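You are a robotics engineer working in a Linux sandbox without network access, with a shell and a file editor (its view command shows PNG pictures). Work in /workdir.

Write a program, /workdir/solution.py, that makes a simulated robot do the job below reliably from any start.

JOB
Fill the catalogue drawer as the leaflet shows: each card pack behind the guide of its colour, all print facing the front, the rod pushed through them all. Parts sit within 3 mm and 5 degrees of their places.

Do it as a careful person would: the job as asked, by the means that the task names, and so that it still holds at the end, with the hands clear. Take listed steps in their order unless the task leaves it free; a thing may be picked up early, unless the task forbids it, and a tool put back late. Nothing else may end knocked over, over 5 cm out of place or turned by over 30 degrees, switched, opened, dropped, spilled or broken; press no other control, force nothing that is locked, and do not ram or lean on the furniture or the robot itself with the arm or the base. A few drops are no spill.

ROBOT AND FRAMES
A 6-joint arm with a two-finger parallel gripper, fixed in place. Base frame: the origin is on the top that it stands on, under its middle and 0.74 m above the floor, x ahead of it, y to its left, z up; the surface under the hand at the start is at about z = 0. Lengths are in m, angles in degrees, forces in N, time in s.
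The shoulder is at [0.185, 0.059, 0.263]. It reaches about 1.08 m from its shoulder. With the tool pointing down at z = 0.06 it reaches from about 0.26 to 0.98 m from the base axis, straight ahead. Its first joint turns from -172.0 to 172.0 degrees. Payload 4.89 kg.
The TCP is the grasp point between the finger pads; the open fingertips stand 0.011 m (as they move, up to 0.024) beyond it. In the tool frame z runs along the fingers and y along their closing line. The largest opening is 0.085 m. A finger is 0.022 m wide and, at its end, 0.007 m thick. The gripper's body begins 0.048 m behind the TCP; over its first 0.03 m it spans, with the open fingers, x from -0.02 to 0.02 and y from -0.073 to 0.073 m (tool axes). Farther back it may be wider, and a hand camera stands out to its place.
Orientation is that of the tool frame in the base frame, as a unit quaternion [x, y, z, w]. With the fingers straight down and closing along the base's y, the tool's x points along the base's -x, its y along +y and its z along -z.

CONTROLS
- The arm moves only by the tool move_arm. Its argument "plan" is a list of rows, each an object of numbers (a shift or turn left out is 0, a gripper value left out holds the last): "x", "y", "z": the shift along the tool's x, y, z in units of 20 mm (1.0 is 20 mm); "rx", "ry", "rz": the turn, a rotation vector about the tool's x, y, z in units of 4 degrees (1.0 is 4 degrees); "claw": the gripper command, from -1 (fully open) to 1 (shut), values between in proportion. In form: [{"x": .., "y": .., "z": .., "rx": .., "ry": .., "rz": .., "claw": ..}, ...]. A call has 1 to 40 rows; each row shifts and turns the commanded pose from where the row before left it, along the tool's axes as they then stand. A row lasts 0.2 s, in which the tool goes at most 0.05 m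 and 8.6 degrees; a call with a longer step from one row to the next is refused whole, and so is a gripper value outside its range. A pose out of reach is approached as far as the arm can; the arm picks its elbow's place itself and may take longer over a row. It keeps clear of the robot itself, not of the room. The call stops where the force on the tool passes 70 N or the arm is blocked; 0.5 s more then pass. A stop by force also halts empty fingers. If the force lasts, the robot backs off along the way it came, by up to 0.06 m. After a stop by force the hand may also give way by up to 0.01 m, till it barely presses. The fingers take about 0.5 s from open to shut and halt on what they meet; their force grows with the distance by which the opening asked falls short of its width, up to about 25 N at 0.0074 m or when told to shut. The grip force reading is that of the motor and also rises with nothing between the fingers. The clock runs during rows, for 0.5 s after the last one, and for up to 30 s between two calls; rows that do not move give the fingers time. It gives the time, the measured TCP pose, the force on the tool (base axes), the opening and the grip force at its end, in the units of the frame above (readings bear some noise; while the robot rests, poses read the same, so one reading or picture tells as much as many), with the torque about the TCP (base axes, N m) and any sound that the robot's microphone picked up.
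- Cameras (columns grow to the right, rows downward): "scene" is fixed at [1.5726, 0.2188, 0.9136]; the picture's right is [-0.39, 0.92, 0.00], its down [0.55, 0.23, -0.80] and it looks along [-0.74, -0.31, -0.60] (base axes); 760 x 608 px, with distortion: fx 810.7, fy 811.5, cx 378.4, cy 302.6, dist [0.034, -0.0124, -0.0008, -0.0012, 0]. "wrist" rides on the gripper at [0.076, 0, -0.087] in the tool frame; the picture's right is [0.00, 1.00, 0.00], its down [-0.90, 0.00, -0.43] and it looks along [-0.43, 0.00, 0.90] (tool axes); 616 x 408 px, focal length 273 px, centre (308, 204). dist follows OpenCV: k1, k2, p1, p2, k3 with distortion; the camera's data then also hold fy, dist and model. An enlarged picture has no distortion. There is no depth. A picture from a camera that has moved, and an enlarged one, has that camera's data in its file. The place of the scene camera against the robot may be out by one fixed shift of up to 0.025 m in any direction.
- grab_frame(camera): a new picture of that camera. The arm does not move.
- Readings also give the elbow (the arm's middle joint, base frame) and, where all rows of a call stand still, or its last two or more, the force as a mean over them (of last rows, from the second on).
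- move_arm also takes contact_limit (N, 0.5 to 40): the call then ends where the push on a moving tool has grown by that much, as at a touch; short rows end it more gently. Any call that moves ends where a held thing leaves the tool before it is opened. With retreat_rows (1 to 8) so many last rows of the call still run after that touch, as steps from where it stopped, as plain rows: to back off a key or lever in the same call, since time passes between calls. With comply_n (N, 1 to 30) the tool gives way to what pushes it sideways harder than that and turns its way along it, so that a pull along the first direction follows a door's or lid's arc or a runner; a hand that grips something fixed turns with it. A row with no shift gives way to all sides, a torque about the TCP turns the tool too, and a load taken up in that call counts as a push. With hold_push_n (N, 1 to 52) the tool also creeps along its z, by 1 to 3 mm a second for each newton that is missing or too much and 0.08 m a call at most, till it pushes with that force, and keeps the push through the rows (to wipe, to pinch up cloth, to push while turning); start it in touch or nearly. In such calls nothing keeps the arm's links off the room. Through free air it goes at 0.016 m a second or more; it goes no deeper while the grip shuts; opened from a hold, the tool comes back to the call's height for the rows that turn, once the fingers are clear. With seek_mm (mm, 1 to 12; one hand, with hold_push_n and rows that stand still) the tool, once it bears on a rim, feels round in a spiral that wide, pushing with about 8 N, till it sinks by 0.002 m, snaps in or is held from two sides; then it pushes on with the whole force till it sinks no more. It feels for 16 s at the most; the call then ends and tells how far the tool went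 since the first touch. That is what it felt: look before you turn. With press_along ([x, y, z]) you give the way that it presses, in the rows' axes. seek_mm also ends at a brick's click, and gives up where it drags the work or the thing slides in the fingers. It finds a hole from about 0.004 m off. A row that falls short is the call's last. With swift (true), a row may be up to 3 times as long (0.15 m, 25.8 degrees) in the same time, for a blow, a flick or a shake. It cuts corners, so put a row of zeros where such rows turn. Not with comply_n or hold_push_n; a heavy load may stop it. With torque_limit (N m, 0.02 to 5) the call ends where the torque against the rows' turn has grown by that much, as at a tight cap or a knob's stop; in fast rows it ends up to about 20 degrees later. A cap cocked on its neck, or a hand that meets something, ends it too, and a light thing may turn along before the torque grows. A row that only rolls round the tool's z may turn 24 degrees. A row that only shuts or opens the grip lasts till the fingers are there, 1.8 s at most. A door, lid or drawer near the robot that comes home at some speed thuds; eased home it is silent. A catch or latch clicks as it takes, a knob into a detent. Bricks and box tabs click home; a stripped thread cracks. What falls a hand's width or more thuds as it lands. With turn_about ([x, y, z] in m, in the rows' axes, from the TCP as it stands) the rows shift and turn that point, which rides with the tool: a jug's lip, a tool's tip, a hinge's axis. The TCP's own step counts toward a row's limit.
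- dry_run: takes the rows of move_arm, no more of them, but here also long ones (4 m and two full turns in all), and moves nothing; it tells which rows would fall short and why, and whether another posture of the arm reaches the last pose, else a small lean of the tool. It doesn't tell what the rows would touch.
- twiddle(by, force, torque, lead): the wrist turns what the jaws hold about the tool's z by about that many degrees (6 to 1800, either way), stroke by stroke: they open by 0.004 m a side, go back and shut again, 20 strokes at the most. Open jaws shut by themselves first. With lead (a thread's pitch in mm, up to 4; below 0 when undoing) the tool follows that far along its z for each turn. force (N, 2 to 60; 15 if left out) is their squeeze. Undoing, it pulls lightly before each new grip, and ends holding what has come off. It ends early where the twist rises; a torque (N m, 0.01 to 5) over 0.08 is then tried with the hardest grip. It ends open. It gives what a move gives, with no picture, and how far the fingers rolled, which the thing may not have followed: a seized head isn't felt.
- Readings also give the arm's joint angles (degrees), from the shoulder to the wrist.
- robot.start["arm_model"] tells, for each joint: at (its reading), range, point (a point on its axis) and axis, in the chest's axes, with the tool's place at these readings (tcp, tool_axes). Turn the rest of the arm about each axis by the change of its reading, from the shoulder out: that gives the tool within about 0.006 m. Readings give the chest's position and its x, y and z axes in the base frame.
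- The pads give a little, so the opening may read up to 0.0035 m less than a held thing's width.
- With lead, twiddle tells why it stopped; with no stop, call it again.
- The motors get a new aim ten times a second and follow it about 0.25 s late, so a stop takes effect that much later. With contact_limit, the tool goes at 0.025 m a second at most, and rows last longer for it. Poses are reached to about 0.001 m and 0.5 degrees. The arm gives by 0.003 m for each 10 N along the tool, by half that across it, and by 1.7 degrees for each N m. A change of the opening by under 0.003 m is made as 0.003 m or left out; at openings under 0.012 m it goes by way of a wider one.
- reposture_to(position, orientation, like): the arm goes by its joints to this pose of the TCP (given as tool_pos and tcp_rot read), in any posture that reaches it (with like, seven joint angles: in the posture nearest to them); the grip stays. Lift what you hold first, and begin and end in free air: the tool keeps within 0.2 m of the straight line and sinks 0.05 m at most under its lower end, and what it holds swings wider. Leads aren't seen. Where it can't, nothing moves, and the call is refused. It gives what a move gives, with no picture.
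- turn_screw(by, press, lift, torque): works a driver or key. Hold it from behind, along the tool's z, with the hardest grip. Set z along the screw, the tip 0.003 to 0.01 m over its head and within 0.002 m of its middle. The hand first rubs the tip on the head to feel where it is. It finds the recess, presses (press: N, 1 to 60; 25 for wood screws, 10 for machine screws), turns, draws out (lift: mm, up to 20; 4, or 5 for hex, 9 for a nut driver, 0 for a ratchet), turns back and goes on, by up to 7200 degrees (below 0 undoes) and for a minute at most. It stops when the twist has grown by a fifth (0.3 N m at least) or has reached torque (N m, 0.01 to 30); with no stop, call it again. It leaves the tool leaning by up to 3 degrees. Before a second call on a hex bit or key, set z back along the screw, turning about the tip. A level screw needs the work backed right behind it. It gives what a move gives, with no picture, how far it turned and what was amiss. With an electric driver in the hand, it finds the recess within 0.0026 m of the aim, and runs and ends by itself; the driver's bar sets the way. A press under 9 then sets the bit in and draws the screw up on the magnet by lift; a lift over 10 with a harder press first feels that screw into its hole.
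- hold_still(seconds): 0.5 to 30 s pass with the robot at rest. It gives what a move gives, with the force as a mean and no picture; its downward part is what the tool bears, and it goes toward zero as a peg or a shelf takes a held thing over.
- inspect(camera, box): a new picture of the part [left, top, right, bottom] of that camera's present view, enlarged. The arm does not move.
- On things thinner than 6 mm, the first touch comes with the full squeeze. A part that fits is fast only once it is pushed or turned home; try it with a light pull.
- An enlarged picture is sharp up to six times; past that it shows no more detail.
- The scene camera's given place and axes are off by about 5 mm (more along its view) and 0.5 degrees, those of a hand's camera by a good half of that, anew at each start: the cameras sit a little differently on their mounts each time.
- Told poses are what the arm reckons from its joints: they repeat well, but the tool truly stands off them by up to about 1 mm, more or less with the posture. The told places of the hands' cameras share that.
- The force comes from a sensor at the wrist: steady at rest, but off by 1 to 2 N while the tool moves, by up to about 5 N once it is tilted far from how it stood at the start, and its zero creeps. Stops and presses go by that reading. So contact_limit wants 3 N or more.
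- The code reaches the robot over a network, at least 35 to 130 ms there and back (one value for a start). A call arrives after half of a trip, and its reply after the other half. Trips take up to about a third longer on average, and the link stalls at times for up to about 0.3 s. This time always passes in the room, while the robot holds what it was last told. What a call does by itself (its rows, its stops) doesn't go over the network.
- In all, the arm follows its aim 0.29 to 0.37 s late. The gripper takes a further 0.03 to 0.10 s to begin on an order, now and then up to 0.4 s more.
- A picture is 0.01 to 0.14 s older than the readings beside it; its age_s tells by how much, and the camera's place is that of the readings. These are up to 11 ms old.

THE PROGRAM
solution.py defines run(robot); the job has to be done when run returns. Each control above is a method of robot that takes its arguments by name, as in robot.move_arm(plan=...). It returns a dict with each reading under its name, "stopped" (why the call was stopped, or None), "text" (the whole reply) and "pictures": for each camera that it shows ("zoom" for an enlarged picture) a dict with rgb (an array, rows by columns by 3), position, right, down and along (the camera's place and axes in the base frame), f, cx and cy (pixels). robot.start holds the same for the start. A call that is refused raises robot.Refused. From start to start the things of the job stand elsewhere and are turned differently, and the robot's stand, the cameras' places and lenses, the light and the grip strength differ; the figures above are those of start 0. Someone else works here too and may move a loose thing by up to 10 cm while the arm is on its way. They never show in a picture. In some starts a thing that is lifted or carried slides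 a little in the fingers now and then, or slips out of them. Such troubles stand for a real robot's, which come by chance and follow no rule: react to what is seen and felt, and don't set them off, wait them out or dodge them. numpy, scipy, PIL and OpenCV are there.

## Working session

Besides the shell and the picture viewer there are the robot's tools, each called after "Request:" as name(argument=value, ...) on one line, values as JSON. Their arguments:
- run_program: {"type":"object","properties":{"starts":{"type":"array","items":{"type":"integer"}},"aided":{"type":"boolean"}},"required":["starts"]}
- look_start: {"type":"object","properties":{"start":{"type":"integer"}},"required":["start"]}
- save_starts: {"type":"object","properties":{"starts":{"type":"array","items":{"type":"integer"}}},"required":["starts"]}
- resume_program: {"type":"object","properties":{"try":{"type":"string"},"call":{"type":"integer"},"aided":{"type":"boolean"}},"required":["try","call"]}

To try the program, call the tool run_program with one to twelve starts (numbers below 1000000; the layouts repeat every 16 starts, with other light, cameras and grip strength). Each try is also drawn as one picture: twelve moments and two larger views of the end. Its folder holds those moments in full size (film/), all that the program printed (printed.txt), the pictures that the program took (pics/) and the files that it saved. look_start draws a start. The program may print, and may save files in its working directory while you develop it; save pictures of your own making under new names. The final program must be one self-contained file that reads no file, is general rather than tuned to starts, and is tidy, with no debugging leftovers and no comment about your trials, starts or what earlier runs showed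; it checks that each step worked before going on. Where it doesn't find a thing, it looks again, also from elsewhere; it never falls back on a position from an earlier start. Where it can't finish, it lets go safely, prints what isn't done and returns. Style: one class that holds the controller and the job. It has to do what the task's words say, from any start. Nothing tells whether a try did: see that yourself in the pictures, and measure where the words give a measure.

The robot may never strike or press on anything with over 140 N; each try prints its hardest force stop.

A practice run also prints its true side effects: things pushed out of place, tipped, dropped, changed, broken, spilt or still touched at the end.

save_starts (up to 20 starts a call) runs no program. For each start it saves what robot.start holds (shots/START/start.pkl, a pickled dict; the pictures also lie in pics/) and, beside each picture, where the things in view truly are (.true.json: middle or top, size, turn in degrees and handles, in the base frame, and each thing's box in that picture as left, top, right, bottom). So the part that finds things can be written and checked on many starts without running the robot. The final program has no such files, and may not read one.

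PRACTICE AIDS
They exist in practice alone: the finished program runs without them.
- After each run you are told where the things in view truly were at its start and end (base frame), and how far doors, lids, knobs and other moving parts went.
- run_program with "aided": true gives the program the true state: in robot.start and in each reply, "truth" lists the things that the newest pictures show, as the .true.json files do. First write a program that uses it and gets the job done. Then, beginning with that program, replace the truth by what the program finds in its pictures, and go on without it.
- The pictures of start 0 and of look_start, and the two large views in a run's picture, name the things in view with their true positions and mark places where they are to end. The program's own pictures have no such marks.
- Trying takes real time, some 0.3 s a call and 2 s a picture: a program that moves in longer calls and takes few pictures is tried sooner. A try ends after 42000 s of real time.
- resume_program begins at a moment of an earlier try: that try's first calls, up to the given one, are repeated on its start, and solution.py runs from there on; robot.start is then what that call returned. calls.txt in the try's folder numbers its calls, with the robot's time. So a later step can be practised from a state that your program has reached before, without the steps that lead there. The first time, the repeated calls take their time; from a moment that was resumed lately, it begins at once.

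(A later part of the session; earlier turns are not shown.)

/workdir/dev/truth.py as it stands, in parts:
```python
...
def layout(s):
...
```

```bash
cd /workdir && cat src/main.py
```

```text
"""Fill the catalogue drawer as its leaflet shows and push the rod through.

Things are found by their colour and outline, then measured by fitting the edges of a model to
enlarged pictures. Poses are 4x4 matrices in the base frame; lengths are in m, angles in degrees.
A thing's frame has x along its length and z up. Print faces -y; the drawer's front and the
rod's knob are at +x.
"""
import itertools
from types import SimpleNamespace

import cv2
import numpy as np
from numpy.linalg import inv, norm
from scipy.optimize import linear_sum_assignment
from scipy.spatial.transform import Rotation

# ---------------------------------------------------------------------------------- geometry


def frames(steps):
    """Poses from rows of (x, y, z, rx, ry, rz): a shift and a rotation vector."""
    steps = np.asarray(steps, float)
    poses = np.tile(np.eye(4), (len(steps), 1, 1))
    poses[:, :3, :3] = Rotation.from_rotvec(np.radians(steps[:, 3:])).as_matrix()
    poses[:, :3, 3] = steps[:, :3]
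    return poses


def frame(x=0, y=0, z=0, rx=0, ry=0, rz=0):
    return frames([(x, y, z, rx, ry, rz)])[0]


def between(first, second):
    """The (x, y, z, rx, ry, rz) that leads from one pose to another, in the first one's axes."""
    step = inv(first) @ second
    return np.r_[step[:3, 3], np.degrees(Rotation.from_matrix(step[:3, :3]).as_rotvec())]


def apply(pose, points):
    return np.asarray(points, float) @ pose[:3, :3].T + pose[:3, 3]


def apply_all(poses, points):
    return np.asarray(points, float) @ poses[:, :3, :3].transpose(0, 2, 1) + poses[:, None, :3, 3]


def raised(pose, height):
    return frame(z=height) @ pose


def heading(pose):
    return np.degrees(np.arctan2(pose[1, 0], pose[0, 0]))


def unit(vectors):
    return vectors / np.maximum(norm(vectors, axis=-1, keepdims=True), 1e-12)


def boxes_mm(*extents):
    """Boxes as (lower corner, upper corner), from (x0, x1, y0, y1, z0, z1) in mm."""
    return np.sort(np.array(extents, float).reshape(-1, 3, 2)).transpose(0, 2, 1) / 1000


def corners(box):
    return np.array(list(itertools.product(*box.T)))


def box_distance(points, boxes):
    """Signed distance from each point to the nearest box."""
    out = np.maximum(boxes[:, 0] - points[..., None, :], points[..., None, :] - boxes[:, 1])
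    return (norm(np.maximum(out, 0), axis=-1) + np.minimum(out.max(-1), 0)).min(-1)


def behind(points, eye, boxes):
    """Which points the boxes hide from the eye."""
    ray = (eye - points)[:, None]
    ray = np.where(abs(ray) < 1e-9, 1e-9, ray)
    first = (boxes[:, 0] + 2e-5 - points[:, None]) / ray
    second = (boxes[:, 1] - 2e-5 - points[:, None]) / ray
    enter, leave = np.minimum(first, second).max(2), np.maximum(first, second).min(2)
    return ((leave > enter) & (leave > 1e-4) & (enter < 1)).any(1)


# ------------------------------------------------------------------------------------ shapes


def solid(boxes, spacing):
    """A union of boxes, with short pieces of its creases as (x, y, z, radius) at both ends."""
    starts, axes = [], []
    for (low, high), axis, i, j in itertools.product(boxes, range(3), (0, 1), (0, 1)):
        count = max(1, round((high - low)[axis] / spacing))
        for share in (np.arange(count) + 0.5) / count:
            starts.append(low + (high - low) * np.roll([share, i, j], axis))
            axes.append(axis)
    starts, axes, eye = np.array(starts), np.array(axes), np.eye(3)
    filled = sum(box_distance(starts + 5e-5 * (i * eye[axes - 1] + j * eye[axes - 2]), boxes) < 0
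                 for i in (-1, 1) for j in (-1, 1))
    crease = filled % 2 == 1
    starts = np.c_[starts, np.zeros(len(starts))][crease]
    return SimpleNamespace(boxes=boxes, starts=starts, ends=starts + 1e-3 * np.eye(4)[axes[crease]],
                           bounds=np.array([boxes[:, 0].min(0), boxes[:, 1].max(0)]))


def turned(boxes, *sections):
    """A shape that is round about x, from sections (x0, radius0, x1, radius1, pieces) in mm."""
    starts, ends = [], []
    for (x0, r0, x1, r1, count), side in itertools.product(sections, (-1, 1)):
        first, last = np.array([[x0, 0, 0, side * r0], [x1, 0, 0, side * r1]]) / 1000
        for share in (np.arange(count) + 0.5) / count:
            starts.append(first + share * (last - first))
            ends.append(starts[-1] + 1e-3 * unit(last - first))
    return SimpleNamespace(boxes=boxes, starts=np.array(starts), ends=np.array(ends),
                           bounds=np.array([boxes[:, 0].min(0), boxes[:, 1].max(0)]))


def patch(length, width, place, gap=0.009):
    """Points on a flat rectangle and on a ring round it, to be matched with a colour."""
    along, across = np.linspace(-0.45, 0.45, 7) * length, np.linspace(-0.35, 0.35, 3) * width
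    ring = [(x, side * (width / 2 + gap), 0) for x in along for side in (-1, 1)]
    ring += [(side * (length / 2 + gap), y, 0) for y in across for side in (-1, 1)]
    return SimpleNamespace(inside=apply(place, [(x, y, 0) for x in along for y in across]),
                           ring=apply(place, ring), middle=place[:3, 3],
                           cell=np.clip(width / 5, 0.004, 0.025))


# The leaflet's steps fill the drawer from its back to its front in this order.
ORDER = ("orange", "white", "blue", "yellow", "pink", "green")
TAB = dict(orange=0.0425, white=0.0, blue=-0.0425, yellow=0.0425, pink=0.0, green=-0.0425)
PITCH = 0.033
GROOVES = -0.0765 + PITCH * np.arange(6)
FLOOR, RIM, FRONT_TOP, FRONT_FACE, HOLE_HEIGHT = 0.007, 0.0523, 0.088, 0.1102, 0.019
PACK_HEIGHT, BOARD_HEIGHT, TAB_HEIGHT = 0.075, 0.076, 0.096
ROD_TIP, ROD_COLLAR, ROD_END = -0.126, 0.101, 0.126
ROD_IN_CRADLE = frame(x=-0.02, z=0.0225)
SLOTS = [frame(x, y, 0.005) for x in (-0.08, 0.08) for y in (-0.03, 0, 0.03)]
PAGE = frame(z=0.135, rx=59.5)

SEATS = {"rod": frame(x=FRONT_FACE - ROD_COLLAR, z=HOLE_HEIGHT)}
SEATS.update({f"{c} pack": frame(x - PITCH / 2, 0, FLOOR, rz=90) for c, x in zip(ORDER, GROOVES)})
SEATS.update({f"{c} guide": frame(x, 0, FLOOR, rz=90) for c, x in zip(ORDER, GROOVES)})


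def drawer_boxes():
    breaks = np.r_[-108, (1000 * GROOVES[:, None] + [-2.1, 2.1]).ravel(), 94.4].reshape(-1, 2)
    ribs = [(x0, x1, 64 * side, 68 * side, 7, 52.3) for x0, x1 in breaks for side in (-1, 1)]
    return boxes_mm((-118, -108, -73, 73, 0, 52.3), (94.4, 110.2, -77, 77, 0, 88),
                    (-108, 94.4, -68, 68, 0, 7), (-108, 94.4, 68, 73, 0, 52.3),
                    (-108, 94.4, -73, -68, 0, 52.3), *ribs)


SHAPES = {
    "drawer": solid(drawer_boxes(), 0.005),
    "stand": solid(boxes_mm((-156, 156, -45, 45, 0, 22)), 0.005),
    "cradle": solid(boxes_mm((-85, 85, -18, 18, 0, 8),
                             *[(64 * i, 76 * i, 3 * j, 12 * j, 8, 26)
                               for i in (-1, 1) for j in (-1, 1)]), 0.004),
    "rod": turned(boxes_mm((-118, 101, -1.7, 1.7, -1.7, 1.7), (110, 126, -6, 6, -6, 6)),
                  (-126, 0.4, -118.5, 2.5, 6), (-118, 2.5, 99, 2.5, 55), (102, 5, 106, 5, 2),
                  (107, 5.5, 110, 8.5, 3), (111, 8.7, 123, 8.7, 5)),
}
SHAPES.update({f"{c} pack": solid(boxes_mm((-62.5, 62.5, -12, 12, 0, 75)), 0.003) for c in ORDER})
SHAPES.update({f"{c} guide": solid(boxes_mm((-67, 67, -1.5, 1.5, 0, 76),
                                            (1e3 * x - 21, 1e3 * x + 21, -1.5, 1.5, 76, 96)), 0.003)
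               for c, x in TAB.items()})
LEAFLET_BOXES = boxes_mm((-210, 210, -152, 152, -100, 0))

PATCHES = {
    "drawer": patch(0.228, 0.148, frame(x=-0.004, z=RIM), 0.014),
    "stand": patch(0.312, 0.09, frame(z=0.022), 0.012),
    "cradle": patch(0.17, 0.036, frame(z=0.008)),
    "leaflet": patch(0.42, 0.3, PAGE, 0.02),
    "pack": patch(0.125, 0.024, frame(z=PACK_HEIGHT)),
}

# Colours, with the table taken as grey of brightness 1:
# hue, hue tolerance, least and most saturation, least brightness.
COLOURS = {
    "orange pack": (27, 12, 0.35, 1.1, 1.45), "orange guide": (17, 8, 0.62, 1.1, 0.4),
    "white pack": (0, 360, -1, 0.14, 1.4), "white guide": (0, 360, -1, 0.16, 1.25),
    "blue pack": (216, 20, 0.19, 1.1, 0.9), "blue guide": (220, 20, 0.45, 1.1, 0.4),
    "yellow pack": (53, 11, 0.3, 1.1, 1.1), "yellow guide": (47, 9, 0.6, 1.1, 0.5),
    "pink pack": (342, 22, 0.14, 1.1, 1.25), "pink guide": (340, 18, 0.42, 1.1, 0.5),
    "green pack": (128, 35, 0.15, 1.1, 0.9), "green guide": (138, 30, 0.33, 1.1, 0.3),
    "drawer": (0, 360, 0.2, 1.1, 0.2), "stand": (0, 360, 0.25, 1.1, 0.2),
    "cradle": (36, 16, 0.25, 1.1, 0.5), "leaflet": (0, 360, -1, 0.12, 1.3),
}

# ------------------------------------------------------------------------------------- robot

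FINGERTIP = 0.0238
DOWN = frame(rx=180)
SHOULDER = np.array([0.06, 0, 0.263])
UPPER_ARM, FOREARM, WRIST_SIDE, WRIST_AHEAD, WRIST_TO_TCP = 0.425, 0.392, 0.1333, 0.0997, 0.242
ROBOT_BOXES = boxes_mm((-150, 155, -215, 150, 55, 100), (-130, 140, -110, 110, 0, 200),
                       (-120, -60, -198, -138, 100, 900))
# Spheres (x, y, z, radius) round the gripper's body, its camera and the last link.
HAND_SPHERES = np.array([(0, 0, -80, 35), (0, 42, -62, 22), (0, -42, -62, 22), (-35, 0, -72, 26),
                         (78, 0, -98, 24), (0, 0, -125, 45), (0, 0, -180, 45),
                         (0, 0, -242, 52)]) / 1000


def hand_boxes(opening):
    """What the gripper hides from a camera, in the tool frame."""
    half = 500 * opening
    tip = np.interp(half, [12, 30, 42.5], [24, 19, 11])
    fingers = [box for side in (-1, 1) for box in (
        (-12.5, 12.5, side * (half + 0.1), side * (half + 16), tip - 50, tip + 1),
        (-21, 21, side * min(half - 2, 22), side * (half + 50), -75, tip - 40))]
    return boxes_mm((-40, 30, -42, 42, -300, -68), (-55, -20, -25, 25, -110, -48), *fingers)


def posture(poses):
    """First joint, elbow bend, last joint and spheres round the wrist, for tool poses."""
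    along, across = poses[:, :3, 2], poses[:, :3, 0]
    wrist = poses[:, :3, 3] - WRIST_TO_TCP * along - SHOULDER
    radius = np.maximum(norm(wrist[:, :2], axis=1), WRIST_SIDE)
    first = np.arctan2(wrist[:, 1], wrist[:, 0]) - np.arcsin(WRIST_SIDE / radius)
    side = np.c_[-np.sin(first), np.cos(first), 0 * first]
    back = unit(np.cross(side, along))
    forearm_end = wrist + WRIST_AHEAD * back - WRIST_SIDE * side
    cosine = ((forearm_end ** 2).sum(1) - UPPER_ARM ** 2 - FOREARM ** 2) / (2 * UPPER_ARM * FOREARM)
    last = np.arctan2((np.cross(back, across) * along).sum(1), (back * across).sum(1))
    spheres = SHOULDER + np.stack([forearm_end + d * side for d in (-0.01, 0.06, WRIST_SIDE)], 1)
    return SimpleNamespace(first=np.degrees(first), last=np.degrees(last), spheres=spheres,
                           elbow=np.degrees(np.arccos(np.clip(cosine, -1, 1))))


def reachable(*poses):
    joints = posture(np.array(poses))
    return bool(((joints.elbow > 17) & (joints.elbow < 162.5) & (abs(joints.last) < 171)).all())


def sweep(start, goal, pace=0.045):
    """Poses along a straight line, turning the way that keeps the last joint in its range."""
    joints = posture(np.array([start, goal]))
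    spin = np.diff(joints.first - joints.last)[0]
    rest = between(frame(rz=spin) @ start, goal)[3:]
    shift = goal[:3, 3] - start[:3, 3]
    turn_pace = min(8.0, 400 * pace)
    count = int(np.ceil(max(norm(shift) / pace, (abs(spin) + norm(rest)) / turn_pace, 0.5)))
    share = np.arange(1, count + 1)[:, None] / count
    poses = frames(share * [0, 0, 0, 0, 0, spin]) @ start @ frames(share * np.r_[0, 0, 0, rest])
    poses[:, :3, 3] = start[:3, 3] + share * shift
    return poses


# ---------------------------------------------------------------------------------- pictures


def project(view, points):
    """Pixels of points that are given in the camera's axes."""
    return points[..., :2] / np.maximum(points[..., 2:], 1e-3) * view.focal + view.centre


def in_picture(view, pixels, margin):
    return ((pixels > margin) & (pixels < view.size - 1 - margin)).all(-1)


def sample(image, pixels):
    return cv2.remap(image, pixels.astype(np.float32), None, cv2.INTER_LINEAR,
                     borderMode=cv2.BORDER_REPLICATE)


def find_edges(view, pixels, tangents, span):
    """For each piece of a model's edge: how far aside the picture's edge lies, and its strength."""
    normals = tangents @ [[0, 1], [-1, 0]]
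    steps = 0.5 * np.arange(-np.ceil(2 * span) - 2, np.ceil(2 * span) + 3)
    line = pixels[:, None] + steps[:, None] * normals[:, None]
    profile = sum(sample(view.image, line + d * tangents[:, None]) for d in (-1.5, 0, 1.5)) / 3
    slope = norm(profile[:, 2:] - profile[:, :-2], axis=2)
    before, peak, after = slope[:, :-2], slope[:, 1:-1], slope[:, 2:]
    steps = steps[2:-2]
    merit = ((peak >= after) & (peak > before)) * np.sqrt(peak) * np.exp(-0.5 * (steps / span) ** 2)
    best = np.arange(len(pixels)), merit.argmax(1)
    bend = np.minimum(before[best] - 2 * peak[best] + after[best], -1e-6)
    offsets = steps[best[1]] + np.clip(0.25 * (before[best] - after[best]) / bend, -0.5, 0.5)
    return offsets, normals, peak[best] * (merit[best] > 0)


def colour_map(view, grey, name):
    """How well each pixel has a thing's colour (0 to 1); NaN on the robot's dark parts."""
    hue, saturation, value = cv2.split(cv2.cvtColor(view.rgb / grey, cv2.COLOR_RGB2HSV))
    middle, tolerance, least, most, brightness = COLOURS[name]
    margin = np.minimum.reduce([(tolerance - abs((hue - middle + 180) % 360 - 180)) / 6,
                                (saturation - least) / 0.08, (most - saturation) / 0.08,
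                                (value / brightness - 1) / 0.2])
    return np.where((value < 0.55) & (saturation < 0.25), np.nan, np.clip(margin + 0.5, 0, 1))


class DrawerJob:
    """The arm's controller, what it knows of the table, and the steps of the job."""

    def __init__(self, robot):
        self.robot = robot
        self.random = np.random.default_rng(0)
        self.read(robot.start)
        self.aim = self.tool
        self.mounts = {"wrist": np.eye(4), "scene": np.eye(4)}
        self.lenses = {name: self.as_view(name, robot.start["pictures"][name])
                       for name in self.mounts}
        self.camera_in_tool = inv(self.tool) @ self.lenses["wrist"].told
        self.grey = {}
        self.poses = {}
        self.leaflet = None
        self.seated = []
        self.held = None
        self.in_hand = None

    # ------------------------------------------------------------------------------- motion

    def read(self, reply):
        self.tool = np.eye(4)
        self.tool[:3, :3] = Rotation.from_quat(reply["tcp_rot"]).as_matrix()
        self.tool[:3, 3] = reply["tool_pos"]
        self.opening = reply["gripper_width"]
        self.force = np.array(reply["wrist_force"])

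    def follow(self, path, **options):
        """Run through the poses; tell whether the arm got to the end without a stop."""
        for begin in range(0, len(path), 39):
            poses = np.array([self.aim, *path[begin:begin + 39]])
            rows = [between(a, b) / [0.02, 0.02, 0.02, 4, 4, 4] for a, b in zip(poses, poses[1:])]
            plan = [dict(zip(("x", "y", "z", "rx", "ry", "rz"), map(float, row))) for row in rows]
            reply = self.robot.move_arm(plan=plan + [{"x": 0.0}], **options)
            self.read(reply)
            self.aim = poses[-1]
            miss = between(self.aim, self.tool)
            if reply["stopped"] or norm(miss[:3]) > 0.008 or norm(miss[3:]) > 3:
                self.aim = self.tool
                return False
            # The commanded pose isn't told: let its estimate drift toward the readings.
            if norm(self.force) < 5:
                self.aim = self.aim @ frame(*0.25 * miss)
        return True

    def move(self, goal, pace=0.045, **options):
        return self.follow(sweep(self.aim, goal, pace), **options)

    def feel(self, legs, limit=4):
        """Go through (pose, pace) legs, ending at a touch; tell whether nothing was touched."""
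        starts = [self.aim] + [pose for pose, _ in legs]
        path = np.concatenate([sweep(a, b, pace) for a, (b, pace) in zip(starts, legs)])
        return self.follow(path, contact_limit=limit)

    def grip(self, opening):
        self.read(self.robot.move_arm(plan=[{"claw": float(np.clip(1 - opening / 0.0425, -1, 1))}]))

    def obstacles(self, ignore=()):
        found = [(np.eye(4), ROBOT_BOXES)]
        if self.leaflet is not None:
            found.append((self.leaflet @ PAGE, LEAFLET_BOXES))
        return found + [(pose, SHAPES[name].boxes[:5]) for name, pose in self.poses.items()
                        if name != self.held and name not in ignore]

    def room(self, points, ignore=()):
        """Distance from each point to the nearest known thing."""
        return np.min([box_distance(apply(inv(pose), points), boxes)
                       for pose, boxes in self.obstacles(ignore)], axis=0)

    def clearance(self, poses, ignore=(), opening=None):
        """For each tool pose, the room left round the wrist, the hand and what it holds."""
        half = (self.opening if opening is None else opening) / 2
        fingers = [(x, side * (half + r), z, r) for side in (-1, 1) for x in (-0.007, 0.007)
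                   for z, r in ((0.02, 0.004), (0.009, 0.007), (-0.008, 0.007), (-0.028, 0.013))]
        spheres = np.r_[HAND_SPHERES, fingers]
        if self.held:
            outline = SHAPES[self.held].starts
            outline = outline[::len(outline) // 40]
            spheres = np.r_[spheres, np.c_[apply(self.in_hand, outline[:, :3]), abs(outline[:, 3])]]
        centres = np.concatenate([apply_all(poses, spheres[:, :3]), posture(poses).spheres], axis=1)
        return (self.room(centres, ignore) - np.r_[spheres[:, 3], 0.05, 0.05, 0.05]).min(1)

    def route(self, goal):
        """A short path to the goal that keeps clear of what is known."""
        def through(detours):
            stops = [self.aim] + [frame(*shift) @ line[int(share * (len(line) - 1))]
                                  for share, shift in zip((0.15, 0.5, 0.85), detours)] + [goal]
            return list(zip(stops, stops[1:]))

        def rate(legs):
            poses = np.concatenate([sweep(a, b, 0.015) for a, b in legs])
            if not reachable(*poses[len(poses) // 10:]):
                return np.inf, -1
            gaps = self.clearance(poses)
            length = norm(np.diff(poses[:, :3, 3], axis=0), axis=1).sum()
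            return length + 0.3 * (np.maximum(1 - gaps / 0.02, 0) ** 3).sum(), gaps.min()

        line = sweep(self.aim, goal, 0.01)
        best, detours = [(self.aim, goal)], np.zeros((3, 3))
        cost, gap = rate(best)
        wanted = min(0.018, self.clearance(np.array([self.aim, goal])).min() - 0.002)
        for trial in range(400):
            if gap >= wanted and trial % 80 == 0:
                break
            shake = self.random.normal(size=(3, 3)) + self.random.normal(size=3)
            other = detours + shake * self.random.choice([0.008, 0.02, 0.05])
            other[:, 2] = abs(other[:, 2])
            rating = rate(through(other))
            if rating[0] < cost:
                (cost, gap), best, detours = rating, through(other), other
        if gap < min(wanted, 0.001):
            raise RuntimeError("there is no clear way for the arm")
        return np.concatenate([sweep(a, b, 0.035 if self.held else 0.045) for a, b in best])

    def travel(self, goal):
        if not self.follow(self.route(goal)):
            raise RuntimeError("the arm was stopped on its way")

    def rise(self, height, pace=0.02):
        """Go straight up till the TCP is at that height, drawing in where the reach ends."""
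        goal = raised(self.aim, max(height - self.aim[2, 3], 0))
        return self.move(self.within_reach(goal), pace)

    @staticmethod
    def within_reach(pose):
        """The pose, shifted toward or away from the robot as far as the elbow needs."""
        outward = unit((pose[:3, 3] - SHOULDER) * [1, 1, 0])
        for _ in range(100):
            elbow = posture(pose[None]).elbow[0]
            if 18 < elbow < 162:
                break
            pose = frame(*0.004 * outward * np.sign(elbow - 90)) @ pose
        return pose

    # --------------------------------------------------------------------------- perception

    def as_view(self, camera, picture):
        told = np.eye(4)
        axes = np.array([picture["right"], picture["down"], picture["along"]]).T
        told[:3, :3] = Rotation.from_matrix(axes).as_matrix()
        told[:3, 3] = picture["position"]
        rgb = cv2.GaussianBlur(np.asarray(picture["rgb"], np.float32), (0, 0), 0.7)
        return SimpleNamespace(camera=camera, told=told, focal=picture["f"], rgb=rgb,
                               centre=np.array([picture["cx"], picture["cy"]]) - 0.5,
                               size=np.array(rgb.shape[1::-1]), image=16 * np.sqrt(rgb + 10),
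                               tool=self.tool, hand=hand_boxes(self.opening))

    def eye(self, view):
        return view.told @ self.mounts[view.camera]

    def wide_view(self):
        return self.as_view("wrist", self.robot.grab_frame(camera="wrist")["pictures"]["wrist"])

    def close_view(self, camera, points, margin=0.015):
        """An enlarged picture that takes in the points."""
        lens = self.lenses[camera]
        told = lens.told if camera == "scene" else self.tool @ self.camera_in_tool
        local = apply(inv(told @ self.mounts[camera]), points)
        pixels = np.clip(project(lens, local), 0, lens.size)
        extent = np.ptp(pixels, axis=0) + 2 * margin * lens.focal / abs(local[:, 2].mean())
        half = lens.size / 2 * np.clip((extent / lens.size).max(), 1 / 6, 0.9)
        middle = np.clip((pixels.min(0) + pixels.max(0)) / 2, half, lens.size - half)
        box = [int(round(v)) for v in (*middle - half, *middle + half)]
        return self.as_view(camera, self.robot.inspect(camera=camera, box=box)["pictures"]["zoom"])

    def outline(self, name):
        return apply(self.poses[name], corners(SHAPES[name].bounds))

    def hidden(self, view, points, name, pose):
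        """Which points are covered by the hand, by the thing itself or by its neighbours."""
        eye = self.eye(view)[:3, 3]
        covers = [(view.tool, view.hand), (pose, SHAPES[name].boxes), (np.eye(4), ROBOT_BOXES)]
        covers += [(other, SHAPES[key].boxes) for key, other in self.poses.items()
                   if key != name and norm(other[:2, 3] - pose[:2, 3]) < 0.35]
        return np.any([behind(apply(inv(at), points), apply(inv(at), eye), boxes)
                       for at, boxes in covers], axis=0)

    def visible_edges(self, view, name, pose):
        """Both ends of the pieces of a thing's edges that the view shows, in the thing's frame."""
        shape, to_camera = SHAPES[name], inv(self.eye(view)) @ pose
        aside = unit(np.cross([1, 0, 0], inv(to_camera)[:3, 3]))
        starts, ends = (p[:, :3] + p[:, 3:] * aside for p in (shape.starts, shape.ends))
        local = apply(to_camera, starts)
        slant = norm(np.cross(unit(local), unit(apply(to_camera, ends) - local)), axis=1)
        shown = in_picture(view, project(view, local), 4) & (slant > 0.35)
        shown[shown] = ~self.hidden(view, apply(pose, starts[shown]), name, pose)
        return starts[shown], ends[shown]

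    def fit(self, views, name, pose, spread, spans, edges=None, mount_spread=None):
        """Pull a model's edges onto those in the views, searching as wide as each span in turn.

        spread tells how far each of the pose's six numbers may be off. With mount_spread the
        camera's place on its mount is fitted too. Gives the pose and the share of edges found.
        """
        free = np.r_[spread, np.zeros(6) if mount_spread is None else mount_spread]
        total, match = np.zeros(12), 0.0
        edges = edges or [self.visible_edges(view, name, pose) for view in views]
        for span in spans:
            normal, pull, found = np.eye(12), -total, []
            for view, (starts, ends) in zip(views, edges):
                if not len(starts):
                    continue
                to_camera = inv(self.eye(view)) @ pose
                local = apply(to_camera, starts)
                pixels = project(view, local)
                tangents = unit(project(view, apply(to_camera, ends)) - pixels)
                scale = np.maximum(local[:, 2], 0.02) / view.focal
                width = max(span / scale.mean(), 2)
                offsets, normals, strength = find_edges(view, pixels, tangents, width)
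                noise = np.hypot(0.4, 0.00015 / scale)
                clear = np.clip(strength / 2 - 0.5, 0, 1)
                found.append(clear * np.exp(-0.125 * (offsets / noise) ** 2))
                weights = clear / (1 + (offsets / np.maximum(noise, width / 4)) ** 2) ** 2
                weights *= min(1, 40 / len(starts)) / (noise * scale) ** 2
                plane = np.c_[normals, -(normals * (pixels - view.centre)).sum(1) / view.focal]
                own = plane @ to_camera[:3, :3]
                slopes = free * np.c_[own, np.radians(np.cross(starts, own)),
                                      -plane, -np.radians(np.cross(local, plane))]
                normal = normal + slopes.T @ (weights[:, None] * slopes)
                pull = pull + slopes.T @ (weights * offsets * scale)
            step = np.linalg.solve(normal, pull)
            total = total + step
            pose = pose @ frame(*(free * step)[:6])
            if mount_spread is not None:
                self.mounts[views[0].camera] = self.mounts[views[0].camera] @ frame(*(free * step)[6:])
            match = sum(map(np.sum, found)) / max(sum(map(len, found)), 20)
        return pose, match

    def measure(self, views, name, guess, spread, tries=12):
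        """The best of several fits that begin round the guess."""
        edges = [self.visible_edges(view, name, guess) for view in views]
        fits = [self.fit(views, name, guess, spread, (0.0015, 0.001, 0.001), edges)]
        for shake in self.random.normal(size=(tries, 6)) * np.linspace(0, 1.3, tries)[:, None]:
            fits.append(self.fit(views, name, guess @ frame(*shake * spread), spread,
                                 (0.006, 0.004, 0.003, 0.002, 0.001, 0.001), edges))
        best = max(fits, key=lambda result: result[1])[0]
        return self.fit(views, name, best, spread, (0.001, 0.001, 0.001))

    def colours_at(self, views, maps, points):
        """The colour maps' values at the points: one layer for each view, NaN where unseen."""
        layers = []
        for view, values in zip(views, maps):
            pixels = project(view, apply(inv(self.eye(view)), points))
            column, row = np.moveaxis(np.clip(pixels + 0.5, 0, view.size - 1).astype(int), -1, 0)
            layers.append(np.where(in_picture(view, pixels, 0), values[row, column], np.nan))
        return np.array(layers)

    def coloured(self, views, maps, points):
        layers = self.colours_at(views, maps, points)
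        return np.nansum(layers, axis=0) / (np.isfinite(layers).sum(0) + 0.05)

    def search(self, views, name, face, middle, extent, keep_out=()):
        """Where on the table a face of the thing's colour is, with other colours round it."""
        def rate(places):
            poses = frames(places) @ frame(*-face.middle[:2])
            ring = np.fmin.reduce(self.colours_at(views, maps, apply_all(poses, face.ring)))
            inside = self.coloured(views, maps, apply_all(poses, face.inside))
            return inside.mean(1) - np.nan_to_num(ring, nan=0.5).mean(1)

        maps = [colour_map(view, self.grey[view.camera], name) for view in views]
        axes = [np.arange(c - e, c + e, face.cell) for c, e in zip(middle, extent)]
        cells = np.array(list(itertools.product(*axes, face.middle[2:])))
        merit = self.coloured(views, maps, cells)
        for pose, boxes in keep_out:
            merit[box_distance(apply(inv(pose), cells), boxes) < 0.005] = 0
        cells = cells[np.argsort(-merit)[:np.clip((merit > 0.45).sum(), 1, 1500)]]
        places = np.array([(x, y, 0, 0, 0, yaw) for x, y, _ in cells for yaw in range(0, 360, 10)])
        scores = np.concatenate([rate(part) for part in np.array_split(places, 12)])
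        for size in (1, 0.6, 0.3):
            places = np.repeat(places[np.argsort(-scores)[:20]], 40, axis=0)
            places += self.random.normal(size=places.shape) * size * [face.cell, face.cell, 0, 0, 0, 5]
            scores = rate(places)
        return frame(*places[scores.argmax()]) @ frame(*-face.middle[:2]), scores.max()
```

```bash
cd /workdir; ls dev runs; cat dev/base0.py dev/truth.py dev/tri.py dev/mont.py
```

```text
dev:
base0.py
fit0.py
mont.py
tri.py
truth.py

runs:
002_start9
003_start9
004_start9
005_start9
006_start6
import numpy as np, time, pickle
from scipy.spatial.transform import Rotation as Rot
np.set_printoptions(suppress=True,linewidth=200)
LOG=open('log.txt','w')
def P(*a): print(*a,file=LOG,flush=True)
def down(yaw):
    """tool pointing down, tool x along base direction yaw (deg)"""
    c,s=np.cos(np.radians(yaw)),np.sin(np.radians(yaw))
    return np.array([[c,s,0],[s,-c,0],[0,0,-1.]])
def unit(yaw): return np.array([np.cos(np.radians(yaw)),np.sin(np.radians(yaw)),0])
Z=np.array([0,0,1.])
class B:
    def __init__(s,robot):
        s.r=robot; s.T={}; s.take(robot.start); s.cp=s.p.copy(); s.cR=s.R.copy()
    def take(s,d):
        if 'tool_pos' in d:
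            s.d=d; s.p=np.array(d['tool_pos']); s.R=Rot.from_quat(d['tcp_rot']).as_matrix()
        for t in d.get('truth',[]): s.T[t['name']]=t
    def rows(s,p,R,step=0.045,astep=8):
        p0=s.cp; R0=s.cR
        rv=Rot.from_matrix(R0.T@R).as_rotvec()
        n=int(max(1,np.ceil(np.linalg.norm(p-p0)/step),np.ceil(np.degrees(np.linalg.norm(rv))/astep)))
        out=[]
        for i in range(n):
            Ri=R0@Rot.from_rotvec(rv*i/n).as_matrix()
            d=Ri.T@(p-p0)/n/0.02; a=np.degrees(rv)/n/4
            out.append(dict(x=float(d[0]),y=float(d[1]),z=float(d[2]),rx=float(a[0]),ry=float(a[1]),rz=float(a[2])))
        s.cp=p.copy(); s.cR=R.copy()
        return out
    def go(s,p,R=None,step=0.045,tail=0,**kw):
        p=np.array(p,float); R=s.cR if R is None else R
        rows=s.rows(p,R,step)+[dict(x=0.0)]*tail
        for i in range(0,len(rows),40):
            s.take(s.r.move_arm(plan=rows[i:i+40],**kw))
            if s.d['stopped']: break
        P('go',p.round(4),'err',((s.p-p)*1000).round(2),'deg',np.degrees(Rot.from_matrix(R.T@s.R).as_rotvec()).round(2),s.d['stopped'],'F',s.d['wrist_force'],'M',s.d['moment'],'t',s.d['clock'],'J',s.d['joint angles'])
        if s.d['stopped']: s.cp=s.p.copy()
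    def grip(s,w):
        c=float(np.clip(1-2*w/0.085,-1,1))
        s.take(s.r.move_arm(plan=[dict(claw=c)]))
        P('grip',w,s.d['gripper_width'],s.d['grip_force'],s.d['wrist_force'],s.d['clock'],s.p,s.d['stopped'])
    def pic(s,cam='wrist'):
        d=s.r.grab_frame(camera=cam); s.take(d); return d['pictures'][cam]
    def zoom(s,pt,k=4,cam='wrist'):
        if cam=='wrist':
            pos=s.p+s.R@[0.076,0,-0.087]; A=np.array([[0,1,0],[-0.9032,0,-0.4293],[-0.4293,0,0.9032]])@s.R.T; f=272.9;cx,cy=308,204;W,H=616,408
        else:
            c=s.scene if hasattr(s,'scene') else s.r.start['pictures']['scene']; pos=c['position'];A=np.array([c['right'],c['down'],c['along']]);f=c['f'];cx,cy=c['cx'],c['cy'];W,H=760,608
        q=A@(np.array(pt)-pos); u=cx+f*q[0]/q[2]; v=cy+f*q[1]/q[2]
        w=W/k/2;h=H/k/2;u=np.clip(u,w,W-w);v=np.clip(v,h,H-h)
        d=s.r.inspect(camera=cam,box=[float(u-w),float(v-h),float(u+w),float(v+h)]); s.take(d); return d['pictures']['zoom']
import json,numpy as np
def U(a): return np.array([np.cos(np.radians(a)),np.sin(np.radians(a))])
def layout(s):
    T={}
    for c in ('scene','wrist'):
        for t in json.load(open(f'/workdir/shots/{s%16}/pics/000_{c}.true.json'))['things']: T[t['name']]=t
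    if 'slotted stand' not in T:
        g=[t for n,t in T.items() if 'guide' in n]; c=np.mean([t['centre'] for t in g],0)
        T['slotted stand']=dict(centre=[c[0],c[1],0.011],yaw=g[0]['yaw'],size=[.312,.09,.022])
    if 'rod cradle' not in T:
        r=T['brass drawer rod']; c=np.array(r['centre'][:2])+0.02*U(r['yaw'])
        T['rod cradle']=dict(centre=[c[0],c[1],0.013],yaw=r['yaw'],size=[.17,.036,.026])
    return T
import json,numpy as np
from PIL import Image
np.set_printoptions(suppress=True,linewidth=200,precision=4)
def load(f):
    c=json.load(open(f.replace('.png','.json'))); c={k:(np.array(v) if isinstance(v,list) else v) for k,v in c.items()}
    c['rgb']=np.array(Image.open(f).convert('RGB')); return c
def ray(c,u,v): return c['along']+c['right']*(u-c['cx'])/c['f']+c['down']*(v-c['cy'])/c['f']
def onz(c,u,v,z): r=ray(c,u,v); return c['position']+r*(z-c['position'][2])/r[2]
def tri(obs):
    A=np.zeros((3,3));b=np.zeros(3)
    for c,u,v in obs:
        r=ray(c,u,v);r/=np.linalg.norm(r);M=np.eye(3)-np.outer(r,r);A+=M;b+=M@c['position']
    return np.linalg.solve(A,b)
def loc(p,c,yaw):
    a=np.radians(yaw);R=np.array([[np.cos(a),np.sin(a),0],[-np.sin(a),np.cos(a),0],[0,0,1]]);return R@(p-[c[0],c[1],0])*1000
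import sys
from PIL import Image
def mont(files,out,cols=2,scale=1.0):
    ims=[Image.open(f).convert('RGB') for f in files]
    if scale!=1: ims=[i.resize((int(i.width*scale),int(i.height*scale)),Image.LANCZOS) for i in ims]
    w=max(i.width for i in ims);h=max(i.height for i in ims)
    rows=(len(ims)+cols-1)//cols
    W=Image.new('RGB',(w*cols,h*rows))
    for k,i in enumerate(ims): W.paste(i,((k%cols)*w,(k//cols)*h))
    W.save(out)
if __name__=='__main__':
    mont(sys.argv[4:],sys.argv[1],int(sys.argv[2]),float(sys.argv[3]))
```

View /workdir/start0/pics/000_scene.png

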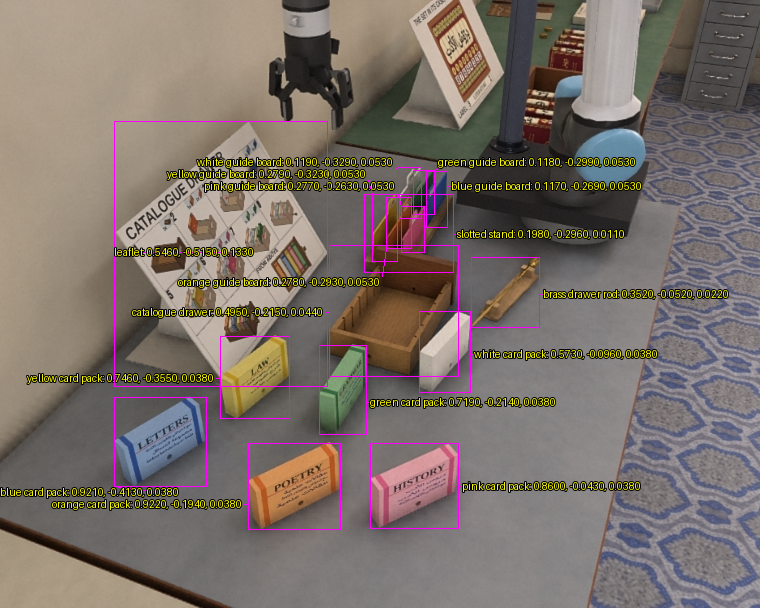

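View /workdir/start0/pics/000_wrist.png

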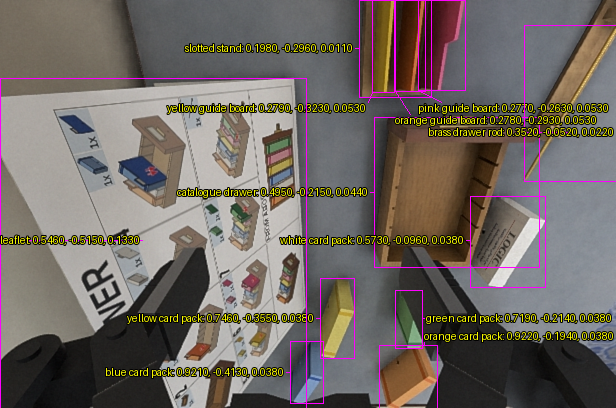

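```bash
cd /workdir && ls runs/006_start6/pics runs/005_start9/pics | grep png | tr '\n' ' '; cat start0/pics/000_scene.json; python3 - <<'E'
import sys; sys.path.insert(0,'dev')
from truth import layout
for n,t in layout(0).items(): print(n,t['centre'],t['size'],t['yaw'])
E
nproc; cat solution.py | tail -40
```

```text
000_scene.png 000_wrist.png 002_wrist.png 003_zoom.png 005_wrist.png 006_zoom.png 009_wrist.png 010_zoom.png 012_wrist.png 013_zoom.png 015_wrist.png 016_zoom.png 020_wrist.png 021_zoom.png 022_zoom.png 024_wrist.png 025_zoom.png 026_zoom.png 029_wrist.png 030_zoom.png 031_zoom.png 033_wrist.png 034_zoom.png 035_zoom.png 038_wrist.png 039_zoom.png 041_wrist.png 042_zoom.png 043_zoom.png 045_wrist.png 046_zoom.png 049_wrist.png 050_zoom.png 054_wrist.png 055_zoom.png 056_zoom.png 057_zoom.png 000_scene.png 000_wrist.png 008_zoom.png 009_wrist.png 018_zoom.png 019_wrist.png 027_zoom.png 028_wrist.png 032_zoom.png 033_zoom.png 036_wrist.png 039_wrist.png 042_wrist.png 044_wrist.png 046_wrist.png 051_wrist.png 052_scene.png 059_wrist.png 072_wrist.png 082_wrist.png 083_zoom.png {"position": [1.5726, 0.2188, 0.9136], "right": [-0.3858, 0.9226, 0.0], "down": [0.5502, 0.2301, -0.8028], "along": [-0.7406, -0.3097, -0.5963], "f": 810.7, "cx": 378.4, "cy": 302.6, "fy": 811.5, "dist": [0.034, -0.0124, -0.0008, -0.0012, 0], "model": "radial", "age_s": 0.112}catalogue drawer [0.495, -0.215, 0.044] [0.236, 0.154, 0.088] 180.0
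green card pack [0.719, -0.214, 0.038] [0.125, 0.024, 0.075] -180.0
green guide board [0.118, -0.299, 0.053] [0.134, 0.003, 0.096] -178.0
pink card pack [0.86, -0.043, 0.038] [0.125, 0.024, 0.075] 143.0
pink guide board [0.277, -0.263, 0.053] [0.134, 0.003, 0.096] -178.0
yellow card pack [0.746, -0.355, 0.038] [0.125, 0.024, 0.075] 166.0
yellow guide board [0.279, -0.323, 0.053] [0.134, 0.003, 0.096] -178.0
blue card pack [0.921, -0.413, 0.038] [0.125, 0.024, 0.075] 158.0
blue guide board [0.117, -0.269, 0.053] [0.134, 0.003, 0.096] -178.0
white card pack [0.573, -0.096, 0.038] [0.125, 0.024, 0.075] -11.0
white guide board [0.119, -0.329, 0.053] [0.134, 0.003, 0.096] -178.0
orange card pack [0.922, -0.194, 0.038] [0.125, 0.024, 0.075] 146.0
orange guide board [0.278, -0.293, 0.053] [0.134, 0.003, 0.096] -178.0
brass drawer rod [0.352, -0.052, 0.022] [0.252, 0.016, 0.016] 167.0
leaflet [0.546, -0.515, 0.133] [0.42, 0.193, 0.265] -178.0
slotted stand [0.198, -0.296, 0.011] [0.312, 0.09, 0.022] -178.0
rod cradle [np.float64(0.3325125987042953), np.float64(-0.047500978913122695), 0.013] [0.17, 0.036, 0.026] 167.0
2
        q=A@(np.array(pt)-pos); u=cx+f*q[0]/q[2]; v=cy+f*q[1]/q[2]
        w=W/k/2;h=H/k/2;u=np.clip(u,w,W-w);v=np.clip(v,h,H-h)
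        d=s.r.inspect(camera=cam,box=[float(u-w),float(v-h),float(u+w),float(v+h)]); s.take(d); return d['pictures']['zoom']
def run(robot):
    b=B(robot)
    D=b.T['catalogue drawer']; c=np.array(D['centre'])*[1,1,0]; yaw=D['yaw']
    u=unit(yaw); v=unit(yaw+90)
    q=np.array([0.47,-0.1,0])
    for w in (0.085,0.024,0.0):
        b.go(q+0.05*Z,down(180)); b.grip(w); b.go(q+(0.03 if w<.05 else 0.017)*Z)
        b.go(q+0.005*Z,step=0.001,contact_limit=4); P(b.d['text'].split('\n')[0:1],b.p)
        b.take(robot.hold_still(seconds=0.5)); P(b.p,b.d['wrist_force'])
        b.take(robot.move_arm(plan=[dict(z=-0.5),dict(z=0.)])); P('up10',b.p); b.cp=b.p.copy()
        b.zoom(b.p+0.03*Z,5,'scene'); b.pic()
    b.go(q+0.15*Z,down(120)); b.grip(0.024); b.zoom(b.p+0.02*Z,6,'scene'); b.zoom(b.p,3)
    b.grip(0.085)
    for p,h in (((0.3,-0.3,0.33),180),((0.25,-0.3,0.33),270),((0.45,-0.4,0.33),90),((0.65,-0.4,0.33),90),((0.55,-0.55,0.36),90)):
        b.go(p,down(h),tail=1); b.pic()
    b.go((0.3,-0.3,0.25),down(165))
    G=b.T['blue guide board']; g=np.array(G['centre'])*[1,1,0]; gy=G['yaw']
    b.go(g+0.2*Z-0.042*unit(gy),down(gy)); b.go(g+0.13*Z-0.042*unit(gy),down(gy)); b.pic(); b.pic('scene')
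    P(robot.dry_run(plan=[dict(z=1.5)])['text'])
    P(robot.dry_run(plan=[dict(z=1.0)]+[dict(y=0.5)]*8)['text'])
    # push the stand at its end
    S=b.T['slotted stand']; s=np.array(S['centre'])*[1,1,0]; sy=S['yaw']; n=unit(sy+90)
    p=s-0.09*unit(sy)-0.075*n
    b.go(p+0.15*Z,down(sy-90)); b.go(p+0.02*Z); b.go(p+0.02*Z+0.029*n,step=0.002,contact_limit=20); b.pic()
    b.go(p+0.02*Z);b.go(p+0.16*Z)
    p=c+0.102*u
    b.go(p+0.16*Z,down(yaw-90)); b.grip(0.04); b.go(p+0.085*Z); b.grip(0)
    piv=c-0.05*u
    b.go(piv+0.152*unit(yaw+8)+0.085*Z,down(yaw-90+8),step=0.003,contact_limit=20)
    b.grip(0.04); b.go(b.cp+0.08*Z); b.grip(0.085); b.pic()
    G=b.T['white card pack']; g=np.array(G['centre'])*[1,1,0]; gy=G['yaw']
    b.go(g+0.16*Z,down(gy)); b.grip(0.05); b.go(g+0.085*Z); b.take(robot.hold_still(seconds=1));P(b.d['wrist_force'],b.d['moment']); b.grip(0); b.go(g+0.12*Z); b.take(robot.hold_still(seconds=1));P(b.d['wrist_force'],b.d['moment']); b.pic(); b.zoom(b.p-0.03*Z,5,'scene')
    b.go(g+0.086*Z);b.grip(0.026);b.grip(0.05);b.go(g+0.16*Z)
    rng=np.random.default_rng(0)
    for k in range(8):
        q=g+0.16*Z+rng.normal(size=3)*0.002; R=down(gy+rng.normal())
        b.go(q+[0.004,0.006,0.012],R@Rot.from_rotvec(np.radians([3,3,3])).as_matrix()); b.go(q,R)
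```

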